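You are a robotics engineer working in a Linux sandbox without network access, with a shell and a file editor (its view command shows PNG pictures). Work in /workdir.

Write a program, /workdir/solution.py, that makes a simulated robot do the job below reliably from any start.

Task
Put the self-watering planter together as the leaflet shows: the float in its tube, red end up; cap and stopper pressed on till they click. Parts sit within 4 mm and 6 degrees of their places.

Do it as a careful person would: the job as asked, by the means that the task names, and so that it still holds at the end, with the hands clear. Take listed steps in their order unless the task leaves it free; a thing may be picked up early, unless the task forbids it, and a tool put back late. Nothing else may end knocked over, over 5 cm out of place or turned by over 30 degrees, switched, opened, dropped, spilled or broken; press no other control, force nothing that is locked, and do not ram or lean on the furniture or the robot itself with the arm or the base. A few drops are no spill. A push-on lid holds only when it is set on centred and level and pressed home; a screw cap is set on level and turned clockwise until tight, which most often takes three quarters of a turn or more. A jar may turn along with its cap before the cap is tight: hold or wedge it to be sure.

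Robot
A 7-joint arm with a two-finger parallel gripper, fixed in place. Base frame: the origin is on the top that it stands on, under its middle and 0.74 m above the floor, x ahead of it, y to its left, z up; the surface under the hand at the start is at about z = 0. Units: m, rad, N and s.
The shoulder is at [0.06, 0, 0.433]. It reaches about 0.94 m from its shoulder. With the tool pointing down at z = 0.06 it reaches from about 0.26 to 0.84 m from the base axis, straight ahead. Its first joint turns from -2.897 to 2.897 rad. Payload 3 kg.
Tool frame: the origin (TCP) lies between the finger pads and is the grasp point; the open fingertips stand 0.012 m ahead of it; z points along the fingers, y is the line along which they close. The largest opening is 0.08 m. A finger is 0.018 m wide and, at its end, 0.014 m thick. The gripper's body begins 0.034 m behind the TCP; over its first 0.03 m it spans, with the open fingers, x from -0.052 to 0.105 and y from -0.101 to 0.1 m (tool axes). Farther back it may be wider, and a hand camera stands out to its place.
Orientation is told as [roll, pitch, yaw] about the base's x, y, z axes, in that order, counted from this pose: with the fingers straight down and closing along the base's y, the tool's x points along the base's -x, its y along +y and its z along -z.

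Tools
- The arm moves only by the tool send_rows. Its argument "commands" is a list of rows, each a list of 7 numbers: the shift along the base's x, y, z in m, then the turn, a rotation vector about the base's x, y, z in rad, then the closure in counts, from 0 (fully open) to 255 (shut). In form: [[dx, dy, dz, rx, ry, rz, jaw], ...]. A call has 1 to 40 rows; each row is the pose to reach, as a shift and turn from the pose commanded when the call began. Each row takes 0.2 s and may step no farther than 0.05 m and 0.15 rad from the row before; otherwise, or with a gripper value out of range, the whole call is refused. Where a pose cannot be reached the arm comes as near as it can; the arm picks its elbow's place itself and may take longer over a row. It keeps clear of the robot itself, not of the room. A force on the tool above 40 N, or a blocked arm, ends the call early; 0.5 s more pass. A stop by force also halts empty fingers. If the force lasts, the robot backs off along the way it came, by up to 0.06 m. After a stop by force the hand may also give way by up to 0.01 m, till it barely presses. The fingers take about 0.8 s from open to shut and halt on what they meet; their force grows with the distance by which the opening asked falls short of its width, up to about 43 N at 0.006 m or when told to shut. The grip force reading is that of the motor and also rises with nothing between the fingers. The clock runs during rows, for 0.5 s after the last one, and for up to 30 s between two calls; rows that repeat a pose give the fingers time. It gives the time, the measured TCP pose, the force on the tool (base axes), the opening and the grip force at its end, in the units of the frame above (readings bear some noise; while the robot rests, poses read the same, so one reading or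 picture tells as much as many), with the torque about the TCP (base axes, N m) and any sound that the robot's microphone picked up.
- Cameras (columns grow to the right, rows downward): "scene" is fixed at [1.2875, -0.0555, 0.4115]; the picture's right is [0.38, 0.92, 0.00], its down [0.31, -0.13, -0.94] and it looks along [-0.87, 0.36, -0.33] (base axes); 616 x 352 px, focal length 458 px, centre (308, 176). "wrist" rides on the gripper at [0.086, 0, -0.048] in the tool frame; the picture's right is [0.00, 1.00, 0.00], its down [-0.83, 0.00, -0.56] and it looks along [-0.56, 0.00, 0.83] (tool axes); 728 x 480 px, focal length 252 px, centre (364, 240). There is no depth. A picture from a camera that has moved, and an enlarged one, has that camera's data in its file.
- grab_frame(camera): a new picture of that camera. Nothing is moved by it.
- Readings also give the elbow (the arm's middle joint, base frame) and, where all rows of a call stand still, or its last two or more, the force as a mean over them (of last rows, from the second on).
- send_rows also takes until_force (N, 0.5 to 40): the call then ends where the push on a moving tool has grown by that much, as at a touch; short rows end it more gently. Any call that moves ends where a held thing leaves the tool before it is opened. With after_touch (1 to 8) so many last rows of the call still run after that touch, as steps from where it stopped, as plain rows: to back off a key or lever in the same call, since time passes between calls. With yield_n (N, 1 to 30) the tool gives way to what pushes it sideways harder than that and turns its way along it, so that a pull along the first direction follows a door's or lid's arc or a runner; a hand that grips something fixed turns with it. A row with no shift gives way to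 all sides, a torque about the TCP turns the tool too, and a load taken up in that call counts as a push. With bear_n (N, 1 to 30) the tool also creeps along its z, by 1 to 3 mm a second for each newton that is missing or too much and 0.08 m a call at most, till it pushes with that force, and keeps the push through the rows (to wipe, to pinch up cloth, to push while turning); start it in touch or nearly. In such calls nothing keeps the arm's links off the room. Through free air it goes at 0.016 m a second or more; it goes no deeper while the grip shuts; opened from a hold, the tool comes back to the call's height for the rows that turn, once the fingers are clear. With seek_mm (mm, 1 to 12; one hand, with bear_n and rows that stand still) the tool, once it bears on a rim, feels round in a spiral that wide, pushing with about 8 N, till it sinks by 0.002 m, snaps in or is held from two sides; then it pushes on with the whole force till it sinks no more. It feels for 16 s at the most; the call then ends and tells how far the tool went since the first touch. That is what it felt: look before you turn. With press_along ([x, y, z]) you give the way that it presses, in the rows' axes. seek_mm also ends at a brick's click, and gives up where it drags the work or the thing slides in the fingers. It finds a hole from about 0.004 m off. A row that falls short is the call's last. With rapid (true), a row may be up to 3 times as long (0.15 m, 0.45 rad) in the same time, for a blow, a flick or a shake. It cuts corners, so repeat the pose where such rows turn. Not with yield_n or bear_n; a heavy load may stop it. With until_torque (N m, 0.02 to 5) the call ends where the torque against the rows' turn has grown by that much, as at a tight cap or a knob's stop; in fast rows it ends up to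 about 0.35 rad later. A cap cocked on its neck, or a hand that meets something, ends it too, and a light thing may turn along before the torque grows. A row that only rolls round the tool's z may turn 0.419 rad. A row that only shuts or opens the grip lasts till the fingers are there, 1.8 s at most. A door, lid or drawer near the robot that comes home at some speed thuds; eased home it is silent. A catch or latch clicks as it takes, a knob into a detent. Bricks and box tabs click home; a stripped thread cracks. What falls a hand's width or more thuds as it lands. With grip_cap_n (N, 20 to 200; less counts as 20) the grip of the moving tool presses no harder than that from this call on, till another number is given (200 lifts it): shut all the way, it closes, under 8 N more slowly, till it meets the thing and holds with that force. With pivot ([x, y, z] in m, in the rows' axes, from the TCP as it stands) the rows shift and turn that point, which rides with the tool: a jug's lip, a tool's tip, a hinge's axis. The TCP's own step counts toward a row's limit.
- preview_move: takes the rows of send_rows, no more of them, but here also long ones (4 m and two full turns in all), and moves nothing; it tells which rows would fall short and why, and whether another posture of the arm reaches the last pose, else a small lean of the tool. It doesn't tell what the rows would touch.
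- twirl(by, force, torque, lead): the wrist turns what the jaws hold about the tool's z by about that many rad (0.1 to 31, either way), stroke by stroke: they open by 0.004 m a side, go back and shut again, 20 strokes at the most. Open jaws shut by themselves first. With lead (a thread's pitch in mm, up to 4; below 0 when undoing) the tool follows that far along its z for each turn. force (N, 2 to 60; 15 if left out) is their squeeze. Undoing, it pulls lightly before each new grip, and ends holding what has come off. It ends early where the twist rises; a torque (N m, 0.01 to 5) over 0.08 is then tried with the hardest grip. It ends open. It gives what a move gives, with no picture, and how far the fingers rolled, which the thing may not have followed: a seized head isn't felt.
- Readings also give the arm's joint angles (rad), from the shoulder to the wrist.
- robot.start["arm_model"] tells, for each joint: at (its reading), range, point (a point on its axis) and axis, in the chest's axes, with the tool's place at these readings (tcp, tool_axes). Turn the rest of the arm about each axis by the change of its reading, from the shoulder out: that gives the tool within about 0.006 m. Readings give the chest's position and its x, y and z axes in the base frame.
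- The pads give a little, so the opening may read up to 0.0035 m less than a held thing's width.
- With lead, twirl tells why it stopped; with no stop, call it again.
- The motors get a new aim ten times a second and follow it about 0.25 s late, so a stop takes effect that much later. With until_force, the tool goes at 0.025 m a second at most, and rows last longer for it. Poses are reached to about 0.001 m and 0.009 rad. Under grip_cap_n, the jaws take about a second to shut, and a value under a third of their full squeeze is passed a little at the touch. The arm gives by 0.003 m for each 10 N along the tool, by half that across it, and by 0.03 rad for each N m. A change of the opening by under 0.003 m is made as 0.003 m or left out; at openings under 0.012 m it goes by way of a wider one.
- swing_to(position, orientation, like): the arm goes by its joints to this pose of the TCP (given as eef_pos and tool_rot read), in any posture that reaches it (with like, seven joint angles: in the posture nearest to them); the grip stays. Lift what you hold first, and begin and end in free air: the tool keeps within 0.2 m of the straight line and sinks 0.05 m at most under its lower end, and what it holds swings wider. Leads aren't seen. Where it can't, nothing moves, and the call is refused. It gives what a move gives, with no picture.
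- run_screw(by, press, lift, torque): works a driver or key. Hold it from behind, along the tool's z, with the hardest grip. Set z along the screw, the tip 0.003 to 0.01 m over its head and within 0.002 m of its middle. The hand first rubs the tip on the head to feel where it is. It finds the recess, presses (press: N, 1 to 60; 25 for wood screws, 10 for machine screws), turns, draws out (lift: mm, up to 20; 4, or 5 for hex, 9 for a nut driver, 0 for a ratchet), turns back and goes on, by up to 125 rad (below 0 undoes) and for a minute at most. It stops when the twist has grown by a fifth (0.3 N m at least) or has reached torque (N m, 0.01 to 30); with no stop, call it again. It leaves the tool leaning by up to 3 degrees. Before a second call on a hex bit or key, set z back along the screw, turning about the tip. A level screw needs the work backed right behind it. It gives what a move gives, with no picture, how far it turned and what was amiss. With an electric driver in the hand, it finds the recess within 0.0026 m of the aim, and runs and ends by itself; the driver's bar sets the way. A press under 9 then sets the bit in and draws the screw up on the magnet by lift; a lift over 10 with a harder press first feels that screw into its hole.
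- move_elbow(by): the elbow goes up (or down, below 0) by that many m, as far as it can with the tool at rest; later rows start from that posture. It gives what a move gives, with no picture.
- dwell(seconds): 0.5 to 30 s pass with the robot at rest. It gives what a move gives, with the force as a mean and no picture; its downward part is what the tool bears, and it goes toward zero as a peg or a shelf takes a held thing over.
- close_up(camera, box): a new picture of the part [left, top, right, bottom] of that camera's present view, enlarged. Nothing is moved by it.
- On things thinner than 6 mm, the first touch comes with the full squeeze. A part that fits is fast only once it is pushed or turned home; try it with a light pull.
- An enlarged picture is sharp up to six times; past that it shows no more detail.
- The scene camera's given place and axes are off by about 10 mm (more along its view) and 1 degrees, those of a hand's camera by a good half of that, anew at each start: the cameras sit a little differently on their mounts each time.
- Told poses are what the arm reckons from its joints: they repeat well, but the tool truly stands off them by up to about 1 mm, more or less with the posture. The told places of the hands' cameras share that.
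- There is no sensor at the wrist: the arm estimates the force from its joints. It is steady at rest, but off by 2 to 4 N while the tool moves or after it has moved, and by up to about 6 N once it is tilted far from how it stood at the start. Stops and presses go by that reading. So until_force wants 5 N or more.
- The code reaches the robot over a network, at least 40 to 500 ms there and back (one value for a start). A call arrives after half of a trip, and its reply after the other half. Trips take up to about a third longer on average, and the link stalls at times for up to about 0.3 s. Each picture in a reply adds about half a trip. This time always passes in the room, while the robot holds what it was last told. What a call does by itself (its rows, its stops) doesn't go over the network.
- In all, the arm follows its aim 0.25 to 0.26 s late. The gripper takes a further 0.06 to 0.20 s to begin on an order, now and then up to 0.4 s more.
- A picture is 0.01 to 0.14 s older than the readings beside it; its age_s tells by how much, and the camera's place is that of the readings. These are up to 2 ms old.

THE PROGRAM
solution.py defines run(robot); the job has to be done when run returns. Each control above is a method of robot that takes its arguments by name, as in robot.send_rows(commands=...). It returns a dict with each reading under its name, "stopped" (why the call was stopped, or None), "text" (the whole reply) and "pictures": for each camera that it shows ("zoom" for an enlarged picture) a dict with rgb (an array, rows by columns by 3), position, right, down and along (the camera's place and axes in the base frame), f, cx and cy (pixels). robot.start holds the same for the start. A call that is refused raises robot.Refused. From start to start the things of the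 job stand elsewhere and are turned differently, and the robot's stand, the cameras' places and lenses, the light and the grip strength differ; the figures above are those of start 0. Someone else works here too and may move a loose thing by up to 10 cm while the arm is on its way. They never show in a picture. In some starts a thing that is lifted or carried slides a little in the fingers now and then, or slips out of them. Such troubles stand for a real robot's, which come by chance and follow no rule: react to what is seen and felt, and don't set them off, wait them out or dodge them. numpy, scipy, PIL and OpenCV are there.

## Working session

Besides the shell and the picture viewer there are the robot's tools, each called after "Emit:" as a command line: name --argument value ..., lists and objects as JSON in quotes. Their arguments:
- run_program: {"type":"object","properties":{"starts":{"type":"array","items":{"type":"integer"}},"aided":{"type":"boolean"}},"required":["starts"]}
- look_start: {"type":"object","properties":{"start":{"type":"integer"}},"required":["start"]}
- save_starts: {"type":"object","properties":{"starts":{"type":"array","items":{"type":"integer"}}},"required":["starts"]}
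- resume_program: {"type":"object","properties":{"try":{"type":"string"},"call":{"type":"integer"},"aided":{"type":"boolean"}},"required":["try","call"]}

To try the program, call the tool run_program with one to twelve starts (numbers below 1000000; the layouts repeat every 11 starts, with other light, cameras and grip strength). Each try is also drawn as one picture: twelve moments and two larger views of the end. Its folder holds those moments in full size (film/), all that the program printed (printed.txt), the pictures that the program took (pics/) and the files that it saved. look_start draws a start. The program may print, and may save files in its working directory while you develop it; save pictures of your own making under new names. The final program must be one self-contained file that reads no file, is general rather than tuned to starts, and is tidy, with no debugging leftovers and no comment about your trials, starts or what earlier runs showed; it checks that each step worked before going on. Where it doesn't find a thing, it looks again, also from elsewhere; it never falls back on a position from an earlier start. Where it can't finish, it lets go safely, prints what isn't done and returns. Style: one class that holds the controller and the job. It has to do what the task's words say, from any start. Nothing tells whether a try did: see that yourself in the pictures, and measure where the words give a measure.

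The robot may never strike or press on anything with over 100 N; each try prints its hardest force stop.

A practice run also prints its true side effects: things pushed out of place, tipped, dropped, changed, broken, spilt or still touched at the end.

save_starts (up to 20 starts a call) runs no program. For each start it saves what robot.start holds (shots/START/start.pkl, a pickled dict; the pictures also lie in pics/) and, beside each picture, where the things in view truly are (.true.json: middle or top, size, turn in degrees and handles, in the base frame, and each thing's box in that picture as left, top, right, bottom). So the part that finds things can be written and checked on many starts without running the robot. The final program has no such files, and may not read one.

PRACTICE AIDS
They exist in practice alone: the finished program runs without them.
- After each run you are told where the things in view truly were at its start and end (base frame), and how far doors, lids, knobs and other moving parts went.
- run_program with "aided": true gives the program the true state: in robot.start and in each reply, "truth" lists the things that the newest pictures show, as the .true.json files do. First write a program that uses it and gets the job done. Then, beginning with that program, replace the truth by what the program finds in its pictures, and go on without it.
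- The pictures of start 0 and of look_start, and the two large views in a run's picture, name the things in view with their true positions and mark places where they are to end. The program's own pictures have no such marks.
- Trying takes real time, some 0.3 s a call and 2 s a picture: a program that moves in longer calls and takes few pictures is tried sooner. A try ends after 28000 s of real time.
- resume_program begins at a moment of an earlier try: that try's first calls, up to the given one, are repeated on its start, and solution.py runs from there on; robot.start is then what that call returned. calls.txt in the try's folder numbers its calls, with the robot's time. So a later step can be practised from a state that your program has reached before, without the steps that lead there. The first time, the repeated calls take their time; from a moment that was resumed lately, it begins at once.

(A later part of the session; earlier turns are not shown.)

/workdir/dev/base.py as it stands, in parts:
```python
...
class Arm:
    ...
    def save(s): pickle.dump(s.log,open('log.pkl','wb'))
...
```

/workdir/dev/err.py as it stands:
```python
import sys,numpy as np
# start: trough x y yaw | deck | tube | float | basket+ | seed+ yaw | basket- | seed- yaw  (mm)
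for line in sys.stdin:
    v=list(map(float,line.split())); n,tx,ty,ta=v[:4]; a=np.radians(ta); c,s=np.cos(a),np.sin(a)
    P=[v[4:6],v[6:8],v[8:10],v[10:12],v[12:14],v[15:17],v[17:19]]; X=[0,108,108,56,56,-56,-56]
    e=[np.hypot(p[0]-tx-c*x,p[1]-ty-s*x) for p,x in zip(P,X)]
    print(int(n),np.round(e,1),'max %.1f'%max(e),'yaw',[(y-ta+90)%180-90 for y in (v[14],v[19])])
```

Emit:
run_program --starts '[354,355,356,357,358,359,360,361,362,363,364]'

```text
start 354: the program ran to its end; ended at 513 s after 216 calls; force stops 0; side effects: none; picture: runs/089_start354/film.png
truly, at the start (base frame, m): planter trough middle [0.423, 0.297, 0.035], turned -3.0 degrees; planter deck middle [0.12, 0.291, 0.012], turned -18.0 degrees; gauge tube middle [0.645, 0.235, 0.061], turned 0.0 degrees; gauge float middle [0.705, 0.235, 0.053], turned 0.0 degrees; net basket middle [0.635, 0.315, 0.032], turned 0.0 degrees; seedling plug middle [0.775, 0.315, 0.056], turned 0.0 degrees; net basket middle [0.707, 0.315, 0.032], turned 0.0 degrees; seedling plug middle [0.838, 0.315, 0.056], turned 0.0 degrees; filler stopper middle [0.835, 0.235, 0.021], turned 0.0 degrees; gauge cap middle [0.77, 0.235, 0.016], turned 0.0 degrees; planter leaflet middle [0.165, 0.531, 0.133], turned 6.0 degrees; yellow t-shirt middle [0.526, 0.508, 0.032], its own corners (two of the hem, then the upper outer ends) [[0.531, 0.429, 0.001], [0.522, 0.501, 0.001], [0.624, 0.557, 0.001], [0.449, 0.453, 0.001]], the middle of its top edge [0.548, 0.592, 0.005], 20% lying open
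truly, at the end (base frame, m): planter trough middle [0.423, 0.297, 0.035], turned -3.0 degrees; planter deck middle [0.424, 0.297, 0.07], turned -3.0 degrees; gauge tube middle [0.532, 0.291, 0.062], turned 3.0 degrees; gauge float middle [0.531, 0.291, 0.058], turned 4.0 degrees; net basket middle [0.479, 0.293, 0.051], turned -3.0 degrees; seedling plug middle [0.48, 0.292, 0.079], turned -3.0 degrees; net basket middle [0.367, 0.3, 0.051], turned 11.0 degrees; seedling plug middle [0.368, 0.299, 0.079], turned -3.0 degrees; filler stopper middle [0.424, 0.297, 0.084], turned 19.0 degrees; gauge cap middle [0.532, 0.291, 0.111], turned -11.0 degrees; yellow t-shirt middle [0.526, 0.508, 0.032], its own corners (two of the hem, then the upper outer ends) [[0.531, 0.429, 0.001], [0.522, 0.501, 0.001], [0.624, 0.557, 0.001], [0.449, 0.453, 0.001]], the middle of its top edge [0.548, 0.592, 0.005], 20% lying open; seedling board middle [0.735, 0.28, 0.018], turned 0.0 degrees; planter leaflet middle [0.165, 0.531, 0.133], turned 6.0 degrees

start 355: the program ran to its end; ended at 537 s after 222 calls; force stops 0; side effects: none; picture: runs/089_start355/film.png
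truly, at the start (base frame, m): planter trough middle [0.427, 0.294, 0.035], turned 4.0 degrees; planter deck middle [0.112, 0.265, 0.012], turned -18.0 degrees; gauge tube middle [0.645, 0.235, 0.061], turned 0.0 degrees; gauge float middle [0.705, 0.235, 0.053], turned 0.0 degrees; net basket middle [0.635, 0.315, 0.032], turned 0.0 degrees; seedling plug middle [0.775, 0.315, 0.056], turned 0.0 degrees; net basket middle [0.707, 0.315, 0.032], turned 0.0 degrees; seedling plug middle [0.838, 0.315, 0.056], turned 0.0 degrees; filler stopper middle [0.835, 0.235, 0.021], turned 0.0 degrees; gauge cap middle [0.77, 0.235, 0.016], turned 0.0 degrees; planter leaflet middle [0.195, 0.527, 0.133], turned -2.0 degrees; yellow t-shirt middle [0.526, 0.508, 0.032], its own corners (two of the hem, then the upper outer ends) [[0.531, 0.429, 0.001], [0.522, 0.501, 0.001], [0.624, 0.557, 0.001], [0.449, 0.453, 0.001]], the middle of its top edge [0.548, 0.592, 0.005], 20% lying open
truly, at the end (base frame, m): planter trough middle [0.427, 0.294, 0.035], turned 4.0 degrees; planter deck middle [0.427, 0.293, 0.07], turned 4.0 degrees; gauge tube middle [0.535, 0.301, 0.062], turned -3.0 degrees; gauge float middle [0.534, 0.3, 0.058], turned 3.0 degrees; net basket middle [0.483, 0.297, 0.051], turned 11.0 degrees; seedling plug middle [0.483, 0.296, 0.079], turned 6.0 degrees; net basket middle [0.372, 0.288, 0.051], turned 19.0 degrees; seedling plug middle [0.372, 0.287, 0.079], turned 3.0 degrees; filler stopper middle [0.427, 0.293, 0.084], turned -10.0 degrees; gauge cap middle [0.535, 0.301, 0.111], turned 4.0 degrees; yellow t-shirt middle [0.526, 0.508, 0.032], its own corners (two of the hem, then the upper outer ends) [[0.531, 0.429, 0.001], [0.522, 0.501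, 0.001], [0.624, 0.557, 0.001], [0.449, 0.453, 0.001]], the middle of its top edge [0.548, 0.592, 0.005], 20% lying open; seedling board middle [0.735, 0.279, 0.018], turned 0.0 degrees; planter leaflet middle [0.195, 0.527, 0.133], turned -2.0 degrees

start 356: the program ran to its end; ended at 583 s after 241 calls; force stops 0; side effects: none; picture: runs/089_start356/film.png
truly, at the start (base frame, m): planter trough middle [0.403, 0.262, 0.035], turned 11.0 degrees; planter deck middle [0.079, 0.27, 0.012], turned 14.0 degrees; gauge tube middle [0.645, 0.235, 0.061], turned 0.0 degrees; gauge float middle [0.705, 0.235, 0.053], turned 0.0 degrees; net basket middle [0.635, 0.315, 0.032], turned 0.0 degrees; seedling plug middle [0.775, 0.315, 0.056], turned 0.0 degrees; net basket middle [0.707, 0.315, 0.032], turned 0.0 degrees; seedling plug middle [0.838, 0.315, 0.056], turned 0.0 degrees; filler stopper middle [0.835, 0.235, 0.021], turned 0.0 degrees; gauge cap middle [0.77, 0.235, 0.016], turned 0.0 degrees; seedling board middle [0.735, 0.28, 0.018], turned 0.0 degrees
truly, at the end (base frame, m): planter trough middle [0.403, 0.262, 0.035], turned 11.0 degrees; planter deck middle [0.404, 0.261, 0.07], turned 10.0 degrees; gauge tube middle [0.509, 0.282, 0.062], turned 2.0 degrees; gauge float middle [0.51, 0.282, 0.058], turned 2.0 degrees; net basket middle [0.46, 0.271, 0.051], turned 8.0 degrees; seedling plug middle [0.46, 0.27, 0.079], turned 12.0 degrees; net basket middle [0.348, 0.251, 0.051], turned 25.0 degrees; seedling plug middle [0.349, 0.25, 0.079], turned 11.0 degrees; filler stopper middle [0.404, 0.261, 0.084], turned -1.0 degrees; gauge cap middle [0.509, 0.282, 0.111], turned 17.0 degrees; yellow t-shirt middle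 [0.526, 0.508, 0.032], its own corners (two of the hem, then the upper outer ends) [[0.531, 0.429, 0.001], [0.522, 0.501, 0.001], [0.624, 0.557, 0.001], [0.449, 0.453, 0.001]], the middle of its top edge [0.548, 0.592, 0.005], 20% lying open; seedling board middle [0.735, 0.28, 0.018], turned 0.0 degrees

start 357: the program ran to its end; ended at 671 s after 237 calls; force stops 0; side effects: none; picture: runs/089_start357/film.png
truly, at the start (base frame, m): planter trough middle [0.408, 0.297, 0.035], turned 3.0 degrees; planter deck middle [0.098, 0.261, 0.012], turned 16.0 degrees; gauge tube middle [0.645, 0.235, 0.061], turned 0.0 degrees; gauge float middle [0.705, 0.235, 0.053], turned 0.0 degrees; net basket middle [0.635, 0.315, 0.032], turned 0.0 degrees; seedling plug middle [0.775, 0.315, 0.056], turned 0.0 degrees; net basket middle [0.707, 0.315, 0.032], turned 0.0 degrees; seedling plug middle [0.838, 0.315, 0.056], turned 0.0 degrees; filler stopper middle [0.835, 0.235, 0.021], turned 0.0 degrees; gauge cap middle [0.77, 0.235, 0.016], turned 0.0 degrees; yellow t-shirt middle [0.526, 0.508, 0.032], its own corners (two of the hem, then the upper outer ends) [[0.531, 0.429, 0.001], [0.522, 0.501, 0.001], [0.624, 0.557, 0.001], [0.449, 0.453, 0.001]], the middle of its top edge [0.548, 0.592, 0.005], 20% lying open; planter leaflet middle [0.139, 0.53, 0.133], turned 9.0 degrees
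truly, at the end (base frame, m): planter trough middle [0.408, 0.297, 0.035], turned 3.0 degrees; planter deck middle [0.409, 0.297, 0.07], turned 3.0 degrees; gauge tube middle [0.516, 0.303, 0.062], turned 1.0 degrees; gauge float middle [0.518, 0.303, 0.058], turned 1.0 degrees; net basket middle [0.466, 0.301, 0.051], turned 10.0 degrees; seedling plug middle [0.466, 0.301, 0.079], turned 4.0 degrees; net basket middle [0.353, 0.294, 0.051], turned 18.0 degrees; seedling plug middle [0.352, 0.294, 0.079], turned 3.0 degrees; filler stopper middle [0.409, 0.297, 0.084], turned -5.0 degrees; gauge cap middle [0.516, 0.303, 0.111], turned 4.0 degrees; planter leaflet middle [0.139, 0.53, 0.133], turned 9.0 degrees; yellow t-shirt middle [0.526, 0.508, 0.032], its own corners (two of the hem, then the upper outer ends) [[0.531, 0.429, 0.001], [0.522, 0.501, 0.001], [0.624, 0.557, 0.001], [0.449, 0.453, 0.001]], the middle of its top edge [0.548, 0.592, 0.005], 20% lying open

start 358: the program ran to its end; ended at 630 s after 265 calls; force stops 0; side effects: none; picture: runs/089_start358/film.png
truly, at the start (base frame, m): planter trough middle [0.305, 0.3, 0.035], turned -11.0 degrees; planter deck middle [0.012, 0.276, 0.012], turned 16.0 degrees; gauge tube middle [0.544, 0.229, 0.061], turned 0.0 degrees; gauge float middle [0.604, 0.229, 0.053], turned 0.0 degrees; net basket middle [0.534, 0.309, 0.032], turned 0.0 degrees; seedling plug middle [0.674, 0.31, 0.056], turned 0.0 degrees; net basket middle [0.606, 0.309, 0.032], turned 0.0 degrees; seedling plug middle [0.737, 0.31, 0.056], turned 0.0 degrees; filler stopper middle [0.734, 0.23, 0.021], turned 0.0 degrees; gauge cap middle [0.669, 0.23, 0.016], turned 0.0 degrees; seedling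 board middle [0.634, 0.274, 0.018], turned 0.0 degrees
truly, at the end (base frame, m): planter trough middle [0.305, 0.3, 0.035], turned -11.0 degrees; planter deck middle [0.306, 0.3, 0.07], turned -11.0 degrees; gauge tube middle [0.411, 0.279, 0.062], turned -1.0 degrees; gauge float middle [0.412, 0.278, 0.058], turned -5.0 degrees; net basket middle [0.36, 0.289, 0.051], turned -4.0 degrees; seedling plug middle [0.36, 0.29, 0.079], turned 168.0 degrees; net basket middle [0.25, 0.31, 0.051], turned 11.0 degrees; seedling plug middle [0.25, 0.309, 0.079], turned -11.0 degrees; filler stopper middle [0.306, 0.3, 0.084], turned -8.0 degrees; gauge cap middle [0.411, 0.279, 0.111], turned -3.0 degrees; yellow t-shirt middle [0.426, 0.508, 0.032], its own corners (two of the hem, then the upper outer ends) [[0.431, 0.429, 0.001], [0.422, 0.501, 0.001], [0.524, 0.557, 0.001], [0.349, 0.453, 0.001]], the middle of its top edge [0.448, 0.592, 0.005], 20% lying open; planter leaflet middle [0.041, 0.533, 0.133], turned 3.0 degrees

start 359: the program ran to its end; ended at 582 s after 231 calls; force stops 0; side effects: none; picture: runs/089_start359/film.png
truly, at the start (base frame, m): planter trough middle [0.305, 0.265, 0.035], turned -13.0 degrees; planter deck middle [0.007, 0.274, 0.012], turned 7.0 degrees; gauge tube middle [0.545, 0.235, 0.061], turned 0.0 degrees; gauge float middle [0.605, 0.235, 0.053], turned 0.0 degrees; net basket middle [0.535, 0.315, 0.032], turned 0.0 degrees; seedling plug middle [0.675, 0.315, 0.056], turned 0.0 degrees; net basket middle [0.607, 0.315, 0.032], turned 0.0 degrees; seedling plug middle [0.738, 0.315, 0.056], turned 0.0 degrees; filler stopper middle [0.735, 0.235, 0.021], turned 0.0 degrees; gauge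 cap middle [0.67, 0.235, 0.016], turned 0.0 degrees; seedling board middle [0.635, 0.28, 0.018], turned 0.0 degrees
truly, at the end (base frame, m): planter trough middle [0.305, 0.265, 0.035], turned -13.0 degrees; planter deck middle [0.306, 0.264, 0.07], turned -13.0 degrees; gauge tube middle [0.41, 0.24, 0.062], turned 0.0 degrees; gauge float middle [0.411, 0.24, 0.058], turned -2.0 degrees; net basket middle [0.36, 0.251, 0.051], turned -103.0 degrees; seedling plug middle [0.36, 0.251, 0.079], turned -13.0 degrees; net basket middle [0.251, 0.277, 0.051], turned 2.0 degrees; seedling plug middle [0.25, 0.277, 0.079], turned -14.0 degrees; filler stopper middle [0.306, 0.264, 0.084], turned 2.0 degrees; gauge cap middle [0.41, 0.24, 0.111], turned 2.0 degrees; yellow t-shirt middle [0.426, 0.508, 0.032], its own corners (two of the hem, then the upper outer ends) [[0.431, 0.429, 0.001], [0.422, 0.501, 0.001], [0.524, 0.557, 0.001], [0.349, 0.453, 0.001]], the middle of its top edge [0.448, 0.592, 0.005], 20% lying open; planter leaflet middle [-0.015, 0.529, 0.133], turned -7.0 degrees

start 360: the program ran to its end; ended at 763 s after 316 calls; force stops 0; side effects: none; picture: runs/089_start360/film.png
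truly, at the start (base frame, m): planter trough middle [0.016, 0.448, 0.035], turned 28.0 degrees; planter deck middle [-0.226, 0.197, 0.012], turned 66.0 degrees; gauge tube middle [0.219, 0.552, 0.061], turned 45.0 degrees; gauge float middle [0.262, 0.594, 0.053], turned 45.0 degrees; net basket middle [0.156, 0.601, 0.032], turned 45.0 degrees; seedling plug middle [0.255, 0.7, 0.056], turned 45.0 degrees; net basket middle [0.206, 0.652, 0.032], turned 45.0 degrees; seedling plug middle [0.299, 0.745, 0.056], turned 45.0 degrees; filler stopper middle [0.354, 0.686, 0.021], turned 45.0 degrees; gauge cap middle [0.308, 0.64, 0.016], turned 45.0 degrees; yellow t-shirt middle [-0.058, 0.66, 0.032], its own corners (two of the hem, then the upper outer ends) [[0.001, 0.608, 0.001], [-0.056, 0.652, 0.001], [-0.024, 0.765, 0.001], [-0.074, 0.567, 0.001]], the middle of its top edge [-0.102, 0.735, 0.005], 20% lying open; seedling board middle [0.251, 0.647, 0.018], turned 45.0 degrees
truly, at the end (base frame, m): planter trough middle [0.016, 0.448, 0.035], turned 28.0 degrees; planter deck middle [0.016, 0.449, 0.07], turned 28.0 degrees; gauge tube middle [0.112, 0.499, 0.062], turned 43.0 degrees; gauge float middle [0.113, 0.499, 0.058], turned 43.0 degrees; net basket middle [0.065, 0.474, 0.051], turned 28.0 degrees; seedling plug middle [0.065, 0.474, 0.079], turned 28.0 degrees; net basket middle [-0.033, 0.423, 0.051], turned 43.0 degrees; seedling plug middle [-0.034, 0.423, 0.079], turned 27.0 degrees; filler stopper middle [0.016, 0.449, 0.084], turned 36.0 degrees; gauge cap middle [0.112, 0.499, 0.111], turned 43.0 degrees; yellow t-shirt middle [-0.058, 0.66, 0.032], its own corners (two of the hem, then the upper outer ends) [[0.001, 0.608, 0.001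], [-0.056, 0.652, 0.001], [-0.024, 0.765, 0.001], [-0.074, 0.567, 0.001]], the middle of its top edge [-0.102, 0.735, 0.005], 20% lying open; seedling board middle [0.251, 0.647, 0.018], turned 45.0 degrees

start 361: the program ran to its end; ended at 594 s after 229 calls; force stops 0; side effects: none; picture: runs/089_start361/film.png
truly, at the start (base frame, m): planter trough middle [0.408, 0.262, 0.035], turned 8.0 degrees; planter deck middle [0.068, 0.274, 0.012], turned -8.0 degrees; gauge tube middle [0.645, 0.235, 0.061], turned 0.0 degrees; gauge float middle [0.705, 0.235, 0.053], turned 0.0 degrees; net basket middle [0.635, 0.315, 0.032], turned 0.0 degrees; seedling plug middle [0.775, 0.315, 0.056], turned 0.0 degrees; net basket middle [0.707, 0.315, 0.032], turned 0.0 degrees; seedling plug middle [0.838, 0.315, 0.056], turned 0.0 degrees; filler stopper middle [0.835, 0.235, 0.021], turned 0.0 degrees; gauge cap middle [0.77, 0.235, 0.016], turned 0.0 degrees
truly, at the end (base frame, m): planter trough middle [0.408, 0.262, 0.035], turned 8.0 degrees; planter deck middle [0.408, 0.263, 0.07], turned 8.0 degrees; gauge tube middle [0.515, 0.278, 0.062], turned 1.0 degrees; gauge float middle [0.515, 0.278, 0.058], turned 1.0 degrees; net basket middle [0.463, 0.27, 0.051], turned 8.0 degrees; seedling plug middle [0.464, 0.269, 0.079], turned 9.0 degrees; net basket middle [0.351, 0.255, 0.051], turned 23.0 degrees; seedling plug middle [0.352, 0.255, 0.079], turned 11.0 degrees; filler stopper middle [0.408, 0.263, 0.084], turned -6.0 degrees; gauge cap middle [0.515, 0.278, 0.111], turned 1.0 degrees; yellow t-shirt middle [0.526, 0.508, 0.032], its own corners (two of the hem, then the upper outer ends) [[0.531, 0.429, 0.001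], [0.522, 0.501, 0.001], [0.624, 0.557, 0.001], [0.449, 0.453, 0.001]], the middle of its top edge [0.548, 0.592, 0.005], 20% lying open; seedling board middle [0.735, 0.28, 0.018], turned 0.0 degrees

start 362: the program ran to its end; ended at 593 s after 238 calls; force stops 0; side effects: none; picture: runs/089_start362/film.png
truly, at the start (base frame, m): planter trough middle [0.428, 0.263, 0.035], turned -5.0 degrees; planter deck middle [0.08, 0.261, 0.012], turned 7.0 degrees; gauge tube middle [0.645, 0.235, 0.061], turned 0.0 degrees; gauge float middle [0.705, 0.235, 0.053], turned 0.0 degrees; net basket middle [0.635, 0.315, 0.032], turned 0.0 degrees; seedling plug middle [0.775, 0.315, 0.056], turned 0.0 degrees; net basket middle [0.707, 0.315, 0.032], turned 0.0 degrees; seedling plug middle [0.838, 0.315, 0.056], turned 0.0 degrees; filler stopper middle [0.835, 0.235, 0.021], turned 0.0 degrees; gauge cap middle [0.77, 0.235, 0.016], turned 0.0 degrees
truly, at the end (base frame, m): planter trough middle [0.428, 0.263, 0.035], turned -5.0 degrees; planter deck middle [0.429, 0.262, 0.07], turned -4.0 degrees; gauge tube middle [0.537, 0.254, 0.062], turned 2.0 degrees; gauge float middle [0.536, 0.254, 0.058], turned 2.0 degrees; net basket middle [0.485, 0.259, 0.051], turned -28.0 degrees; seedling plug middle [0.484, 0.26, 0.079], turned -4.0 degrees; net basket middle [0.374, 0.267, 0.051], turned 11.0 degrees; seedling plug middle [0.372, 0.266, 0.079], turned -5.0 degrees; filler stopper middle [0.429, 0.262, 0.084], turned 18.0 degrees; gauge cap middle [0.537, 0.254, 0.111], turned -5.0 degrees; yellow t-shirt middle [0.526, 0.508, 0.032], its own corners (two of the hem, then the upper outer ends) [[0.531, 0.429, 0.001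], [0.522, 0.501, 0.001], [0.624, 0.557, 0.001], [0.449, 0.453, 0.001]], the middle of its top edge [0.548, 0.592, 0.005], 20% lying open; seedling board middle [0.735, 0.28, 0.018], turned 0.0 degrees

start 363: the program ran to its end; ended at 596 s after 236 calls; force stops 0; side effects: none; picture: runs/089_start363/film.png
truly, at the start (base frame, m): planter trough middle [0.444, 0.282, 0.035], turned 2.0 degrees; planter deck middle [0.131, 0.299, 0.012], turned 24.0 degrees; gauge tube middle [0.645, 0.235, 0.061], turned 0.0 degrees; gauge float middle [0.705, 0.235, 0.053], turned 0.0 degrees; net basket middle [0.635, 0.315, 0.032], turned 0.0 degrees; seedling plug middle [0.775, 0.315, 0.056], turned 0.0 degrees; net basket middle [0.707, 0.315, 0.032], turned 0.0 degrees; seedling plug middle [0.838, 0.315, 0.056], turned 0.0 degrees; filler stopper middle [0.835, 0.235, 0.021], turned 0.0 degrees; gauge cap middle [0.77, 0.235, 0.016], turned 0.0 degrees; seedling board middle [0.735, 0.28, 0.018], turned 0.0 degrees
truly, at the end (base frame, m): planter trough middle [0.444, 0.282, 0.035], turned 2.0 degrees; planter deck middle [0.444, 0.281, 0.07], turned 2.0 degrees; gauge tube middle [0.553, 0.285, 0.062], turned 3.0 degrees; gauge float middle [0.553, 0.284, 0.058], turned 1.0 degrees; net basket middle [0.501, 0.283, 0.051], turned -21.0 degrees; seedling plug middle [0.5, 0.282, 0.079], turned 1.0 degrees; net basket middle [0.388, 0.279, 0.051], turned -3.0 degrees; seedling plug middle [0.388, 0.279, 0.079], turned 1.0 degrees; filler stopper middle [0.444, 0.281, 0.084], turned 26.0 degrees; gauge cap middle [0.553, 0.285, 0.111], turned 30.0 degrees; yellow t-shirt middle [0.526, 0.508, 0.032], its own corners (two of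 the hem, then the upper outer ends) [[0.531, 0.429, 0.001], [0.522, 0.501, 0.001], [0.624, 0.557, 0.001], [0.449, 0.453, 0.001]], the middle of its top edge [0.548, 0.592, 0.005], 20% lying open; seedling board middle [0.735, 0.28, 0.018], turned 0.0 degrees

start 364: the program ran to its end; ended at 623 s after 233 calls; force stops 0; side effects: none; picture: runs/089_start364/film.png
truly, at the start (base frame, m): planter trough middle [0.312, 0.268, 0.035], turned 1.0 degrees; planter deck middle [0.007, 0.296, 0.012], turned 24.0 degrees; gauge tube middle [0.545, 0.235, 0.061], turned 0.0 degrees; gauge float middle [0.605, 0.235, 0.053], turned 0.0 degrees; net basket middle [0.535, 0.315, 0.032], turned 0.0 degrees; seedling plug middle [0.675, 0.315, 0.056], turned 0.0 degrees; net basket middle [0.607, 0.315, 0.032], turned 0.0 degrees; seedling plug middle [0.738, 0.315, 0.056], turned 0.0 degrees; filler stopper middle [0.735, 0.235, 0.021], turned 0.0 degrees; gauge cap middle [0.67, 0.235, 0.016], turned 0.0 degrees
truly, at the end (base frame, m): planter trough middle [0.312, 0.268, 0.035], turned 1.0 degrees; planter deck middle [0.313, 0.268, 0.07], turned 2.0 degrees; gauge tube middle [0.421, 0.27, 0.062], turned 1.0 degrees; gauge float middle [0.42, 0.27, 0.058], turned -1.0 degrees; net basket middle [0.368, 0.27, 0.051], turned -89.0 degrees; seedling plug middle [0.368, 0.268, 0.079], turned 2.0 degrees; net basket middle [0.257, 0.266, 0.051], turned 17.0 degrees; seedling plug middle [0.257, 0.267, 0.079], turned -179.0 degrees; filler stopper middle [0.313, 0.268, 0.084], turned 2.0 degrees; gauge cap middle [0.421, 0.27, 0.111], turned 1.0 degrees; yellow t-shirt middle [0.426, 0.508, 0.032], its own corners (two of the hem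, then the upper outer ends) [[0.43, 0.429, 0.001], [0.422, 0.501, 0.001], [0.524, 0.557, 0.001], [0.349, 0.453, 0.001]], the middle of its top edge [0.448, 0.592, 0.005], 20% lying open; seedling board middle [0.635, 0.28, 0.018], turned 0.0 degrees
```

```bash
cd /workdir; python3 dev/err.py <<E
354 423 297 -3 424 297 532 291 531 291 479 293 480 292 -3 367 300 368 299 -3
355 427 294 4 427 293 535 301 534 300 483 297 483 296 6 372 288 372 287 3
356 403 262 11 404 261 509 282 510 282 460 271 460 270 12 348 251 349 250 11
357 408 297 3 409 297 516 303 518 303 466 301 466 301 4 353 294 352 294 3
358 305 300 -11 306 300 411 279 412 278 360 289 360 290 168 250 310 250 309 -11
359 305 265 -13 306 264 410 240 411 240 360 251 360 251 -13 251 277 250 277 -14
360 16 448 28 16 449 112 499 113 499 65 474 65 474 28 -33 423 -34 423 27
361 408 262 8 408 263 515 278 515 278 463 270 464 269 9 351 255 352 255 11
362 428 263 -5 429 262 537 254 536 254 485 259 484 260 -4 374 267 372 266 -5
363 444 282 2 444 281 553 285 553 284 501 283 500 282 1 388 279 388 279 1
364 312 268 1 313 268 421 270 420 270 368 270 368 268 2 257 266 257 267 -179
E
for d in runs/089*; do echo "$d: $(cat $d/printed.txt | head -5 | tr '\n' '|')"; done; ls runs/089_start358; head -20 runs/089_start358/calls.txt | cut -c1-200
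```

```text
354 [1.  1.2 0.4 1.1 2.3 0.1 1.3] max 2.3 yaw [0.0, 0.0]
355 [1.  0.6 1.7 0.9 1.9 2.3 3.2] max 3.2 yaw [2.0, -1.0]
356 [1.4 0.6 1.2 2.6 3.4 0.3 1.6] max 3.4 yaw [1.0, 0.0]
357 [1.  0.4 2.2 2.3 2.3 0.9 0.1] max 2.3 yaw [1.0, 0.0]
358 [1.  0.4 1.7 0.3 0.7 0.7 1.7] max 1.7 yaw [-1.0, 0.0]
359 [1.4 0.7 1.  1.5 1.5 0.8 0.7] max 1.5 yaw [0.0, -1.0]
360 [1.  0.7 1.7 0.5 0.5 1.4 1.4] max 1.7 yaw [0.0, -1.0]
361 [1.  1.  1.  0.5 1.  1.7 1. ] max 1.7 yaw [1.0, 3.0]
362 [1.4 1.5 0.6 1.5 1.9 2.  1.9] max 2.0 yaw [1.0, 0.0]
363 [1.  1.3 2.1 1.4 2.  1.  1. ] max 2.1 yaw [-1.0, -1.0]
364 [1.  1.  0.1 1.  1.  1.4 1. ] max 1.4 yaw [1.0, 0.0]
runs/089_start354: 
runs/089_start355: 
runs/089_start356: 
runs/089_start357: 
runs/089_start358: 
runs/089_start359: 
runs/089_start360: 
runs/089_start361: 
runs/089_start362: 
runs/089_start363: 
runs/089_start364: 
calls.txt
film
film.png
pics
printed.txt
solution.py
1 0.8 s send_rows
2 0.8 s grab_frame
3 2.4 s preview_move
4 5.6 s send_rows
5 5.6 s grab_frame
6 6.6 s send_rows
7 6.7 s grab_frame
8 9.6 s preview_move
9 12.5 s send_rows
10 12.6 s grab_frame
11 13.6 s send_rows
12 13.6 s grab_frame
13 15.5 s preview_move
14 19.5 s send_rows
15 21.5 s swing_to
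16 21.9 s preview_move
17 24.7 s send_rows
18 24.7 s grab_frame
19 25.8 s send_rows
20 25.8 s grab_frame
```

View /workdir/runs/089_start358/film.png

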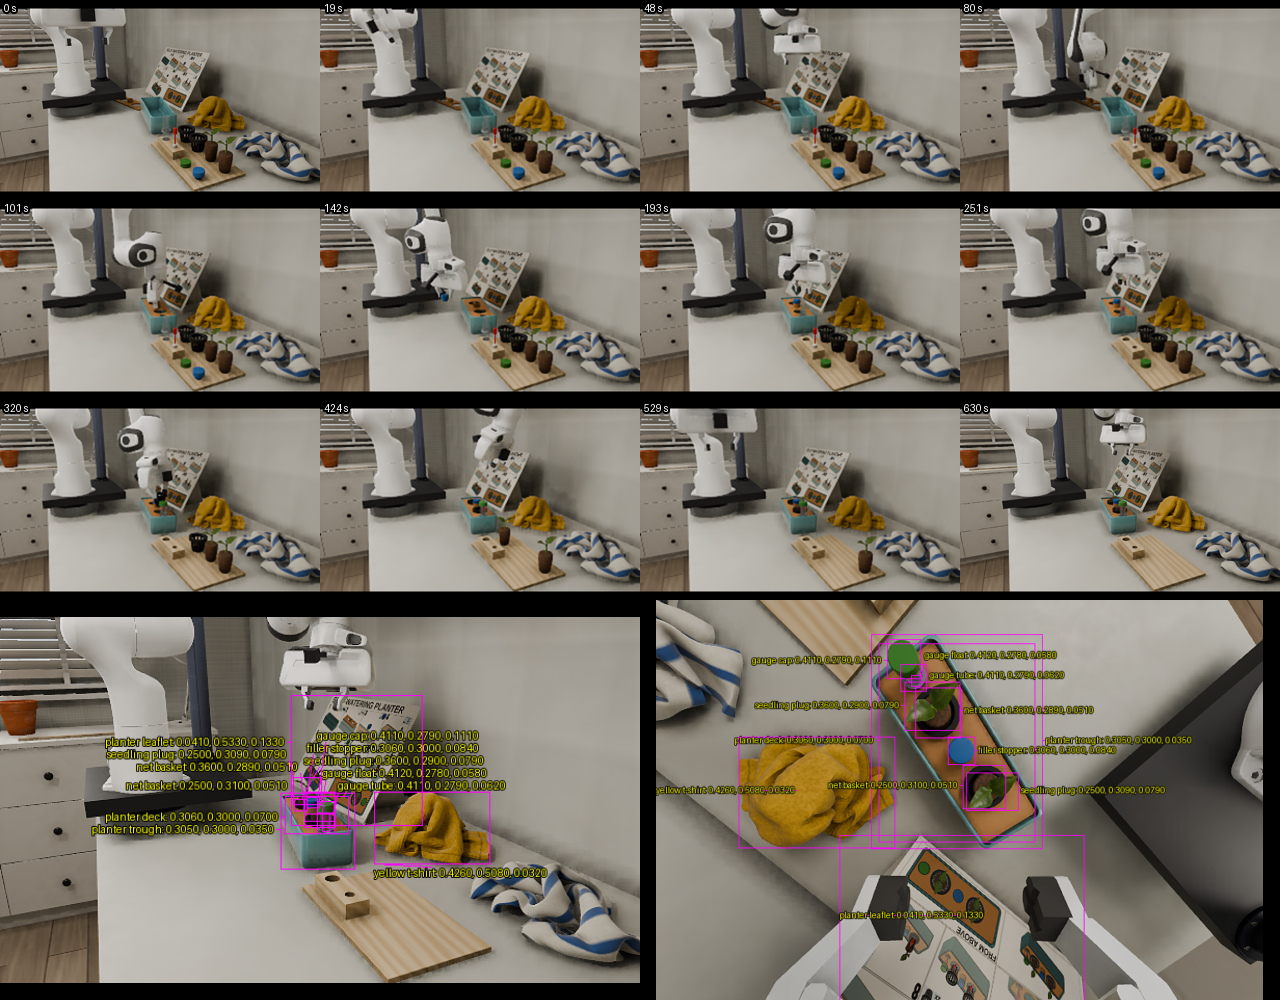

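View /workdir/runs/089_start364/film.png

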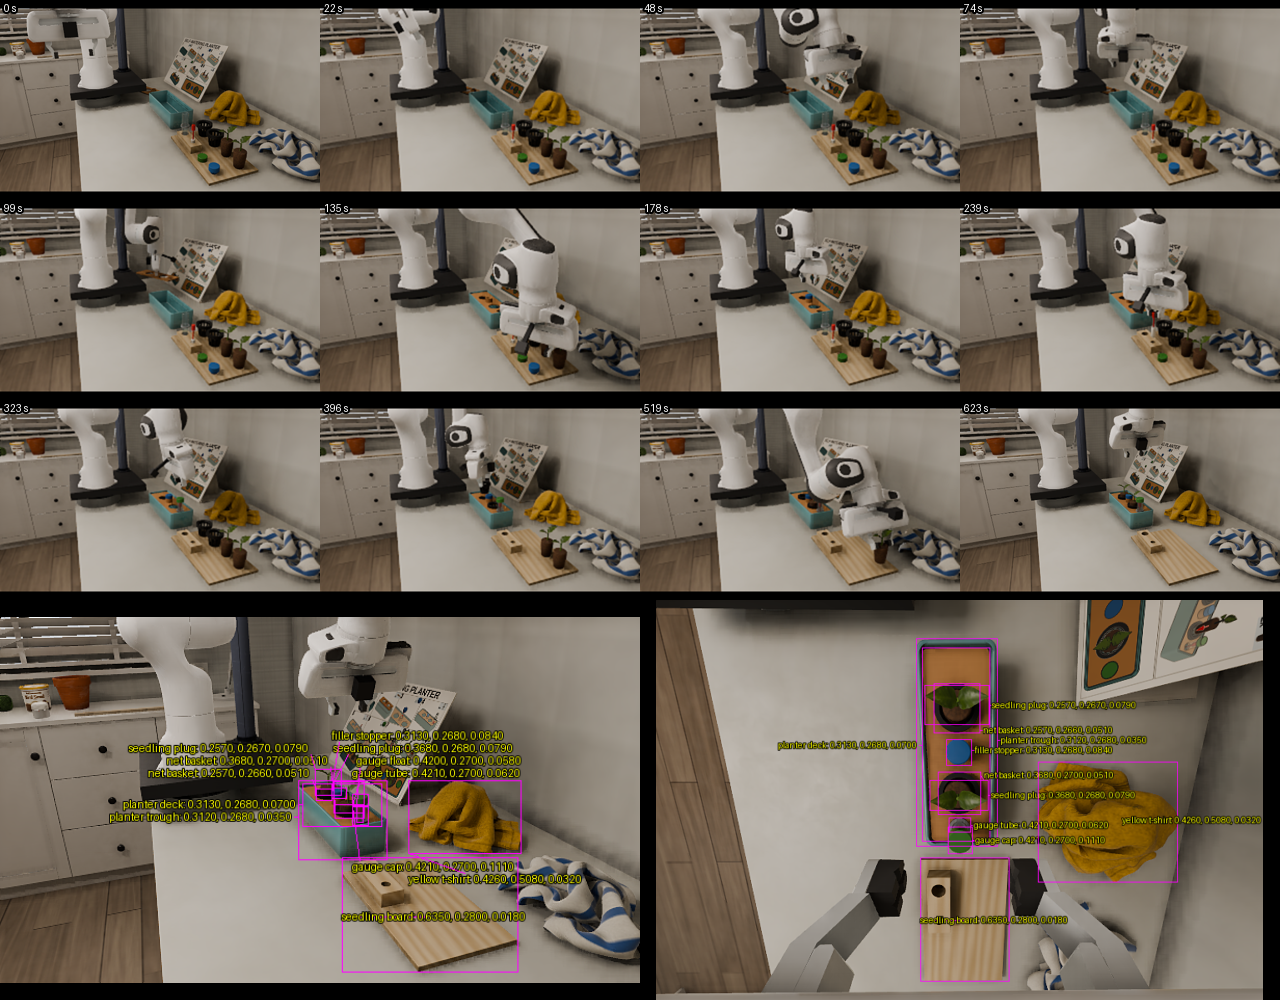

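```bash
cd /workdir; cat runs/089*/calls.txt | sed 's/^[0-9]* [0-9.]* s //' | sort | uniq -c | sort -rn | head -20; ls runs/089_start358/pics | head -8; ls runs/089_start358/pics | wc -l; cat runs/089_start358/pics/$(ls runs/089_start358/pics | grep json | tail -1); grep -n "click" src/d_job.py | head -20
```

```text
   1596 send_rows
    514 grab_frame
    417 preview_move
    115 close_up
     22 swing_to
000_scene.json
000_scene.png
000_wrist.json
000_wrist.png
002_scene.json
002_scene.png
005_wrist.json
005_wrist.png
130
{"position": [0.247, 0.3115, 0.3213], "right": [-0.7084, -0.7058, -0.0025], "down": [-0.692, 0.6938, 0.1995], "along": [-0.139, 0.143, -0.9799], "f": 251.9, "cx": 364.0, "cy": 240.0, "age_s": 0.025}25:def seat(kind, carrier, offset, depth=0.0, drop=(0, 0), clicks=False, rest=np.eye(4)):
30:    return SimpleNamespace(part=kind, carrier=carrier, offset=frame(offset), depth=depth, drop=drop, clicks=clicks,
56:        self.clicked = False
91:        self.clicked |= any(sound in str(self.reading.get('heard')) for sound in ('snap', 'click'))
1023:        self.clicked = False
1033:            if not self.held or short < (0.003 if target.carrier and not target.clicks else 0.005):
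1034:                if self.held and target.clicks:
1040:        """Pushes down ever harder, from about that level, till something clicks; then takes the force off."""
1043:            if self.held is load and not self.clicked:
1050:        """Presses on a part that hasn't clicked in the grip with the shut fingertips; False where it stays too high."""
1054:            route = not self.clicked and self.route_to(shifted(pose, 0.03 * UP), [pose])
1061:                if proud > 0.005 and not self.clicked:
1065:        if not self.clicked:
1066:            print(f'Not sure: the {item.part.name} sits in its place, but was not heard to click.')
1159:        """Gives a seated part its click, or a seedling its exact place and turn; False where it isn't seated.
1169:        return not target.clicks or self.press_home(item)
1174:                 seat(STOPPER, self.deck, (0, 0, 0.015), 0.009, clicks=True),
1177:                 seat(CAP, self.tube, (0, 0, 0.094), 0.01, clicks=True),
```

```bash
cd /workdir; for d in runs/089*; do echo "$d: scene: $(ls $d/pics | grep 'scene.png' | cut -c1-3 | tr '\n' ' ') wrist $(ls $d/pics | grep -c 'wrist.png') zoom: $(ls $d/pics | grep 'zoom.png' | cut -c1-3 | tr '\n' ' ')"; done; for d in runs/088*; do echo "$d: scene: $(ls $d/pics | grep 'scene.png' | cut -c1-3 | tr '\n' ' ') wrist $(ls $d/pics | grep -c 'wrist.png')"; done; grep -n "'scene'" src/d_job.py
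```

```text
runs/089_start354: scene: 000 002  wrist 44 zoom: 059 083 105 126 146 152 173 193 212 232 
runs/089_start355: scene: 000 002  wrist 44 zoom: 057 080 108 128 148 168 187 206 225 
runs/089_start356: scene: 000 002  wrist 46 zoom: 061 084 113 133 153 159 180 200 221 248 
runs/089_start357: scene: 000 002  wrist 46 zoom: 064 088 114 139 159 180 200 218 239 
runs/089_start358: scene: 000 002  wrist 50 zoom: 060 083 105 127 147 168 187 216 219 226 229 243 268 
runs/089_start359: scene: 000 002  wrist 44 zoom: 057 080 102 122 142 176 195 216 240 
runs/089_start360: scene: 000 002  wrist 57 zoom: 094 099 132 137 150 171 174 214 233 252 271 290 309 330 
runs/089_start361: scene: 000 002  wrist 45 zoom: 061 084 110 130 150 156 177 197 218 247 
runs/089_start362: scene: 000 002  wrist 46 zoom: 056 078 100 121 141 160 163 176 196 215 244 
runs/089_start363: scene: 000 002  wrist 47 zoom: 062 086 109 129 159 163 177 197 216 234 254 
runs/089_start364: scene: 000 002  wrist 45 zoom: 061 084 106 126 146 166 185 206 230 
runs/088_start343: scene: 000 002  wrist 49
runs/088_start344: scene: 000 002  wrist 62
runs/088_start345: scene: 000 002  wrist 45
runs/088_start346: scene: 000 002  wrist 44
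runs/088_start347: scene: 000 002  wrist 49
runs/088_start348: scene: 000 002  wrist 45
runs/088_start349: scene: 000 002  wrist 49
runs/088_start350: scene: 000 002  wrist 45
runs/088_start351: scene: 000 002  wrist 45
runs/088_start352: scene: 000 002  wrist 44
runs/088_start353: scene: 000 002  wrist 49
625:        picture = self.robot.grab_frame(camera='scene')['pictures']['scene']
```

```bash
cd /workdir; cat > dev/sheet.py <<'E'
import sys,glob,os
from PIL import Image,ImageDraw
run,lo,hi,out=sys.argv[1],int(sys.argv[2]),int(sys.argv[3]),sys.argv[4]
fs=[f for f in sorted(glob.glob(f'runs/{run}/pics/*.png')) if lo<=int(os.path.basename(f)[:3])<=hi and 'scene' not in f]
W,H,C=312,206,5
im=Image.new('RGB',(W*C,H*((len(fs)+C-1)//C)))
for i,f in enumerate(fs):
    p=Image.open(f).convert('RGB');p.thumbnail((W,H));ImageDraw.Draw(p).text((3,3),os.path.basename(f)[:-4],fill=(255,255,0));im.paste(p,(i%C*W,i//C*H))
im.save(out)
E
python3 dev/sheet.py 089_start358 188 290 v/s358.png; python3 dev/sheet.py 089_start360 36 216 v/s360.png
```

```text
(no output)
```

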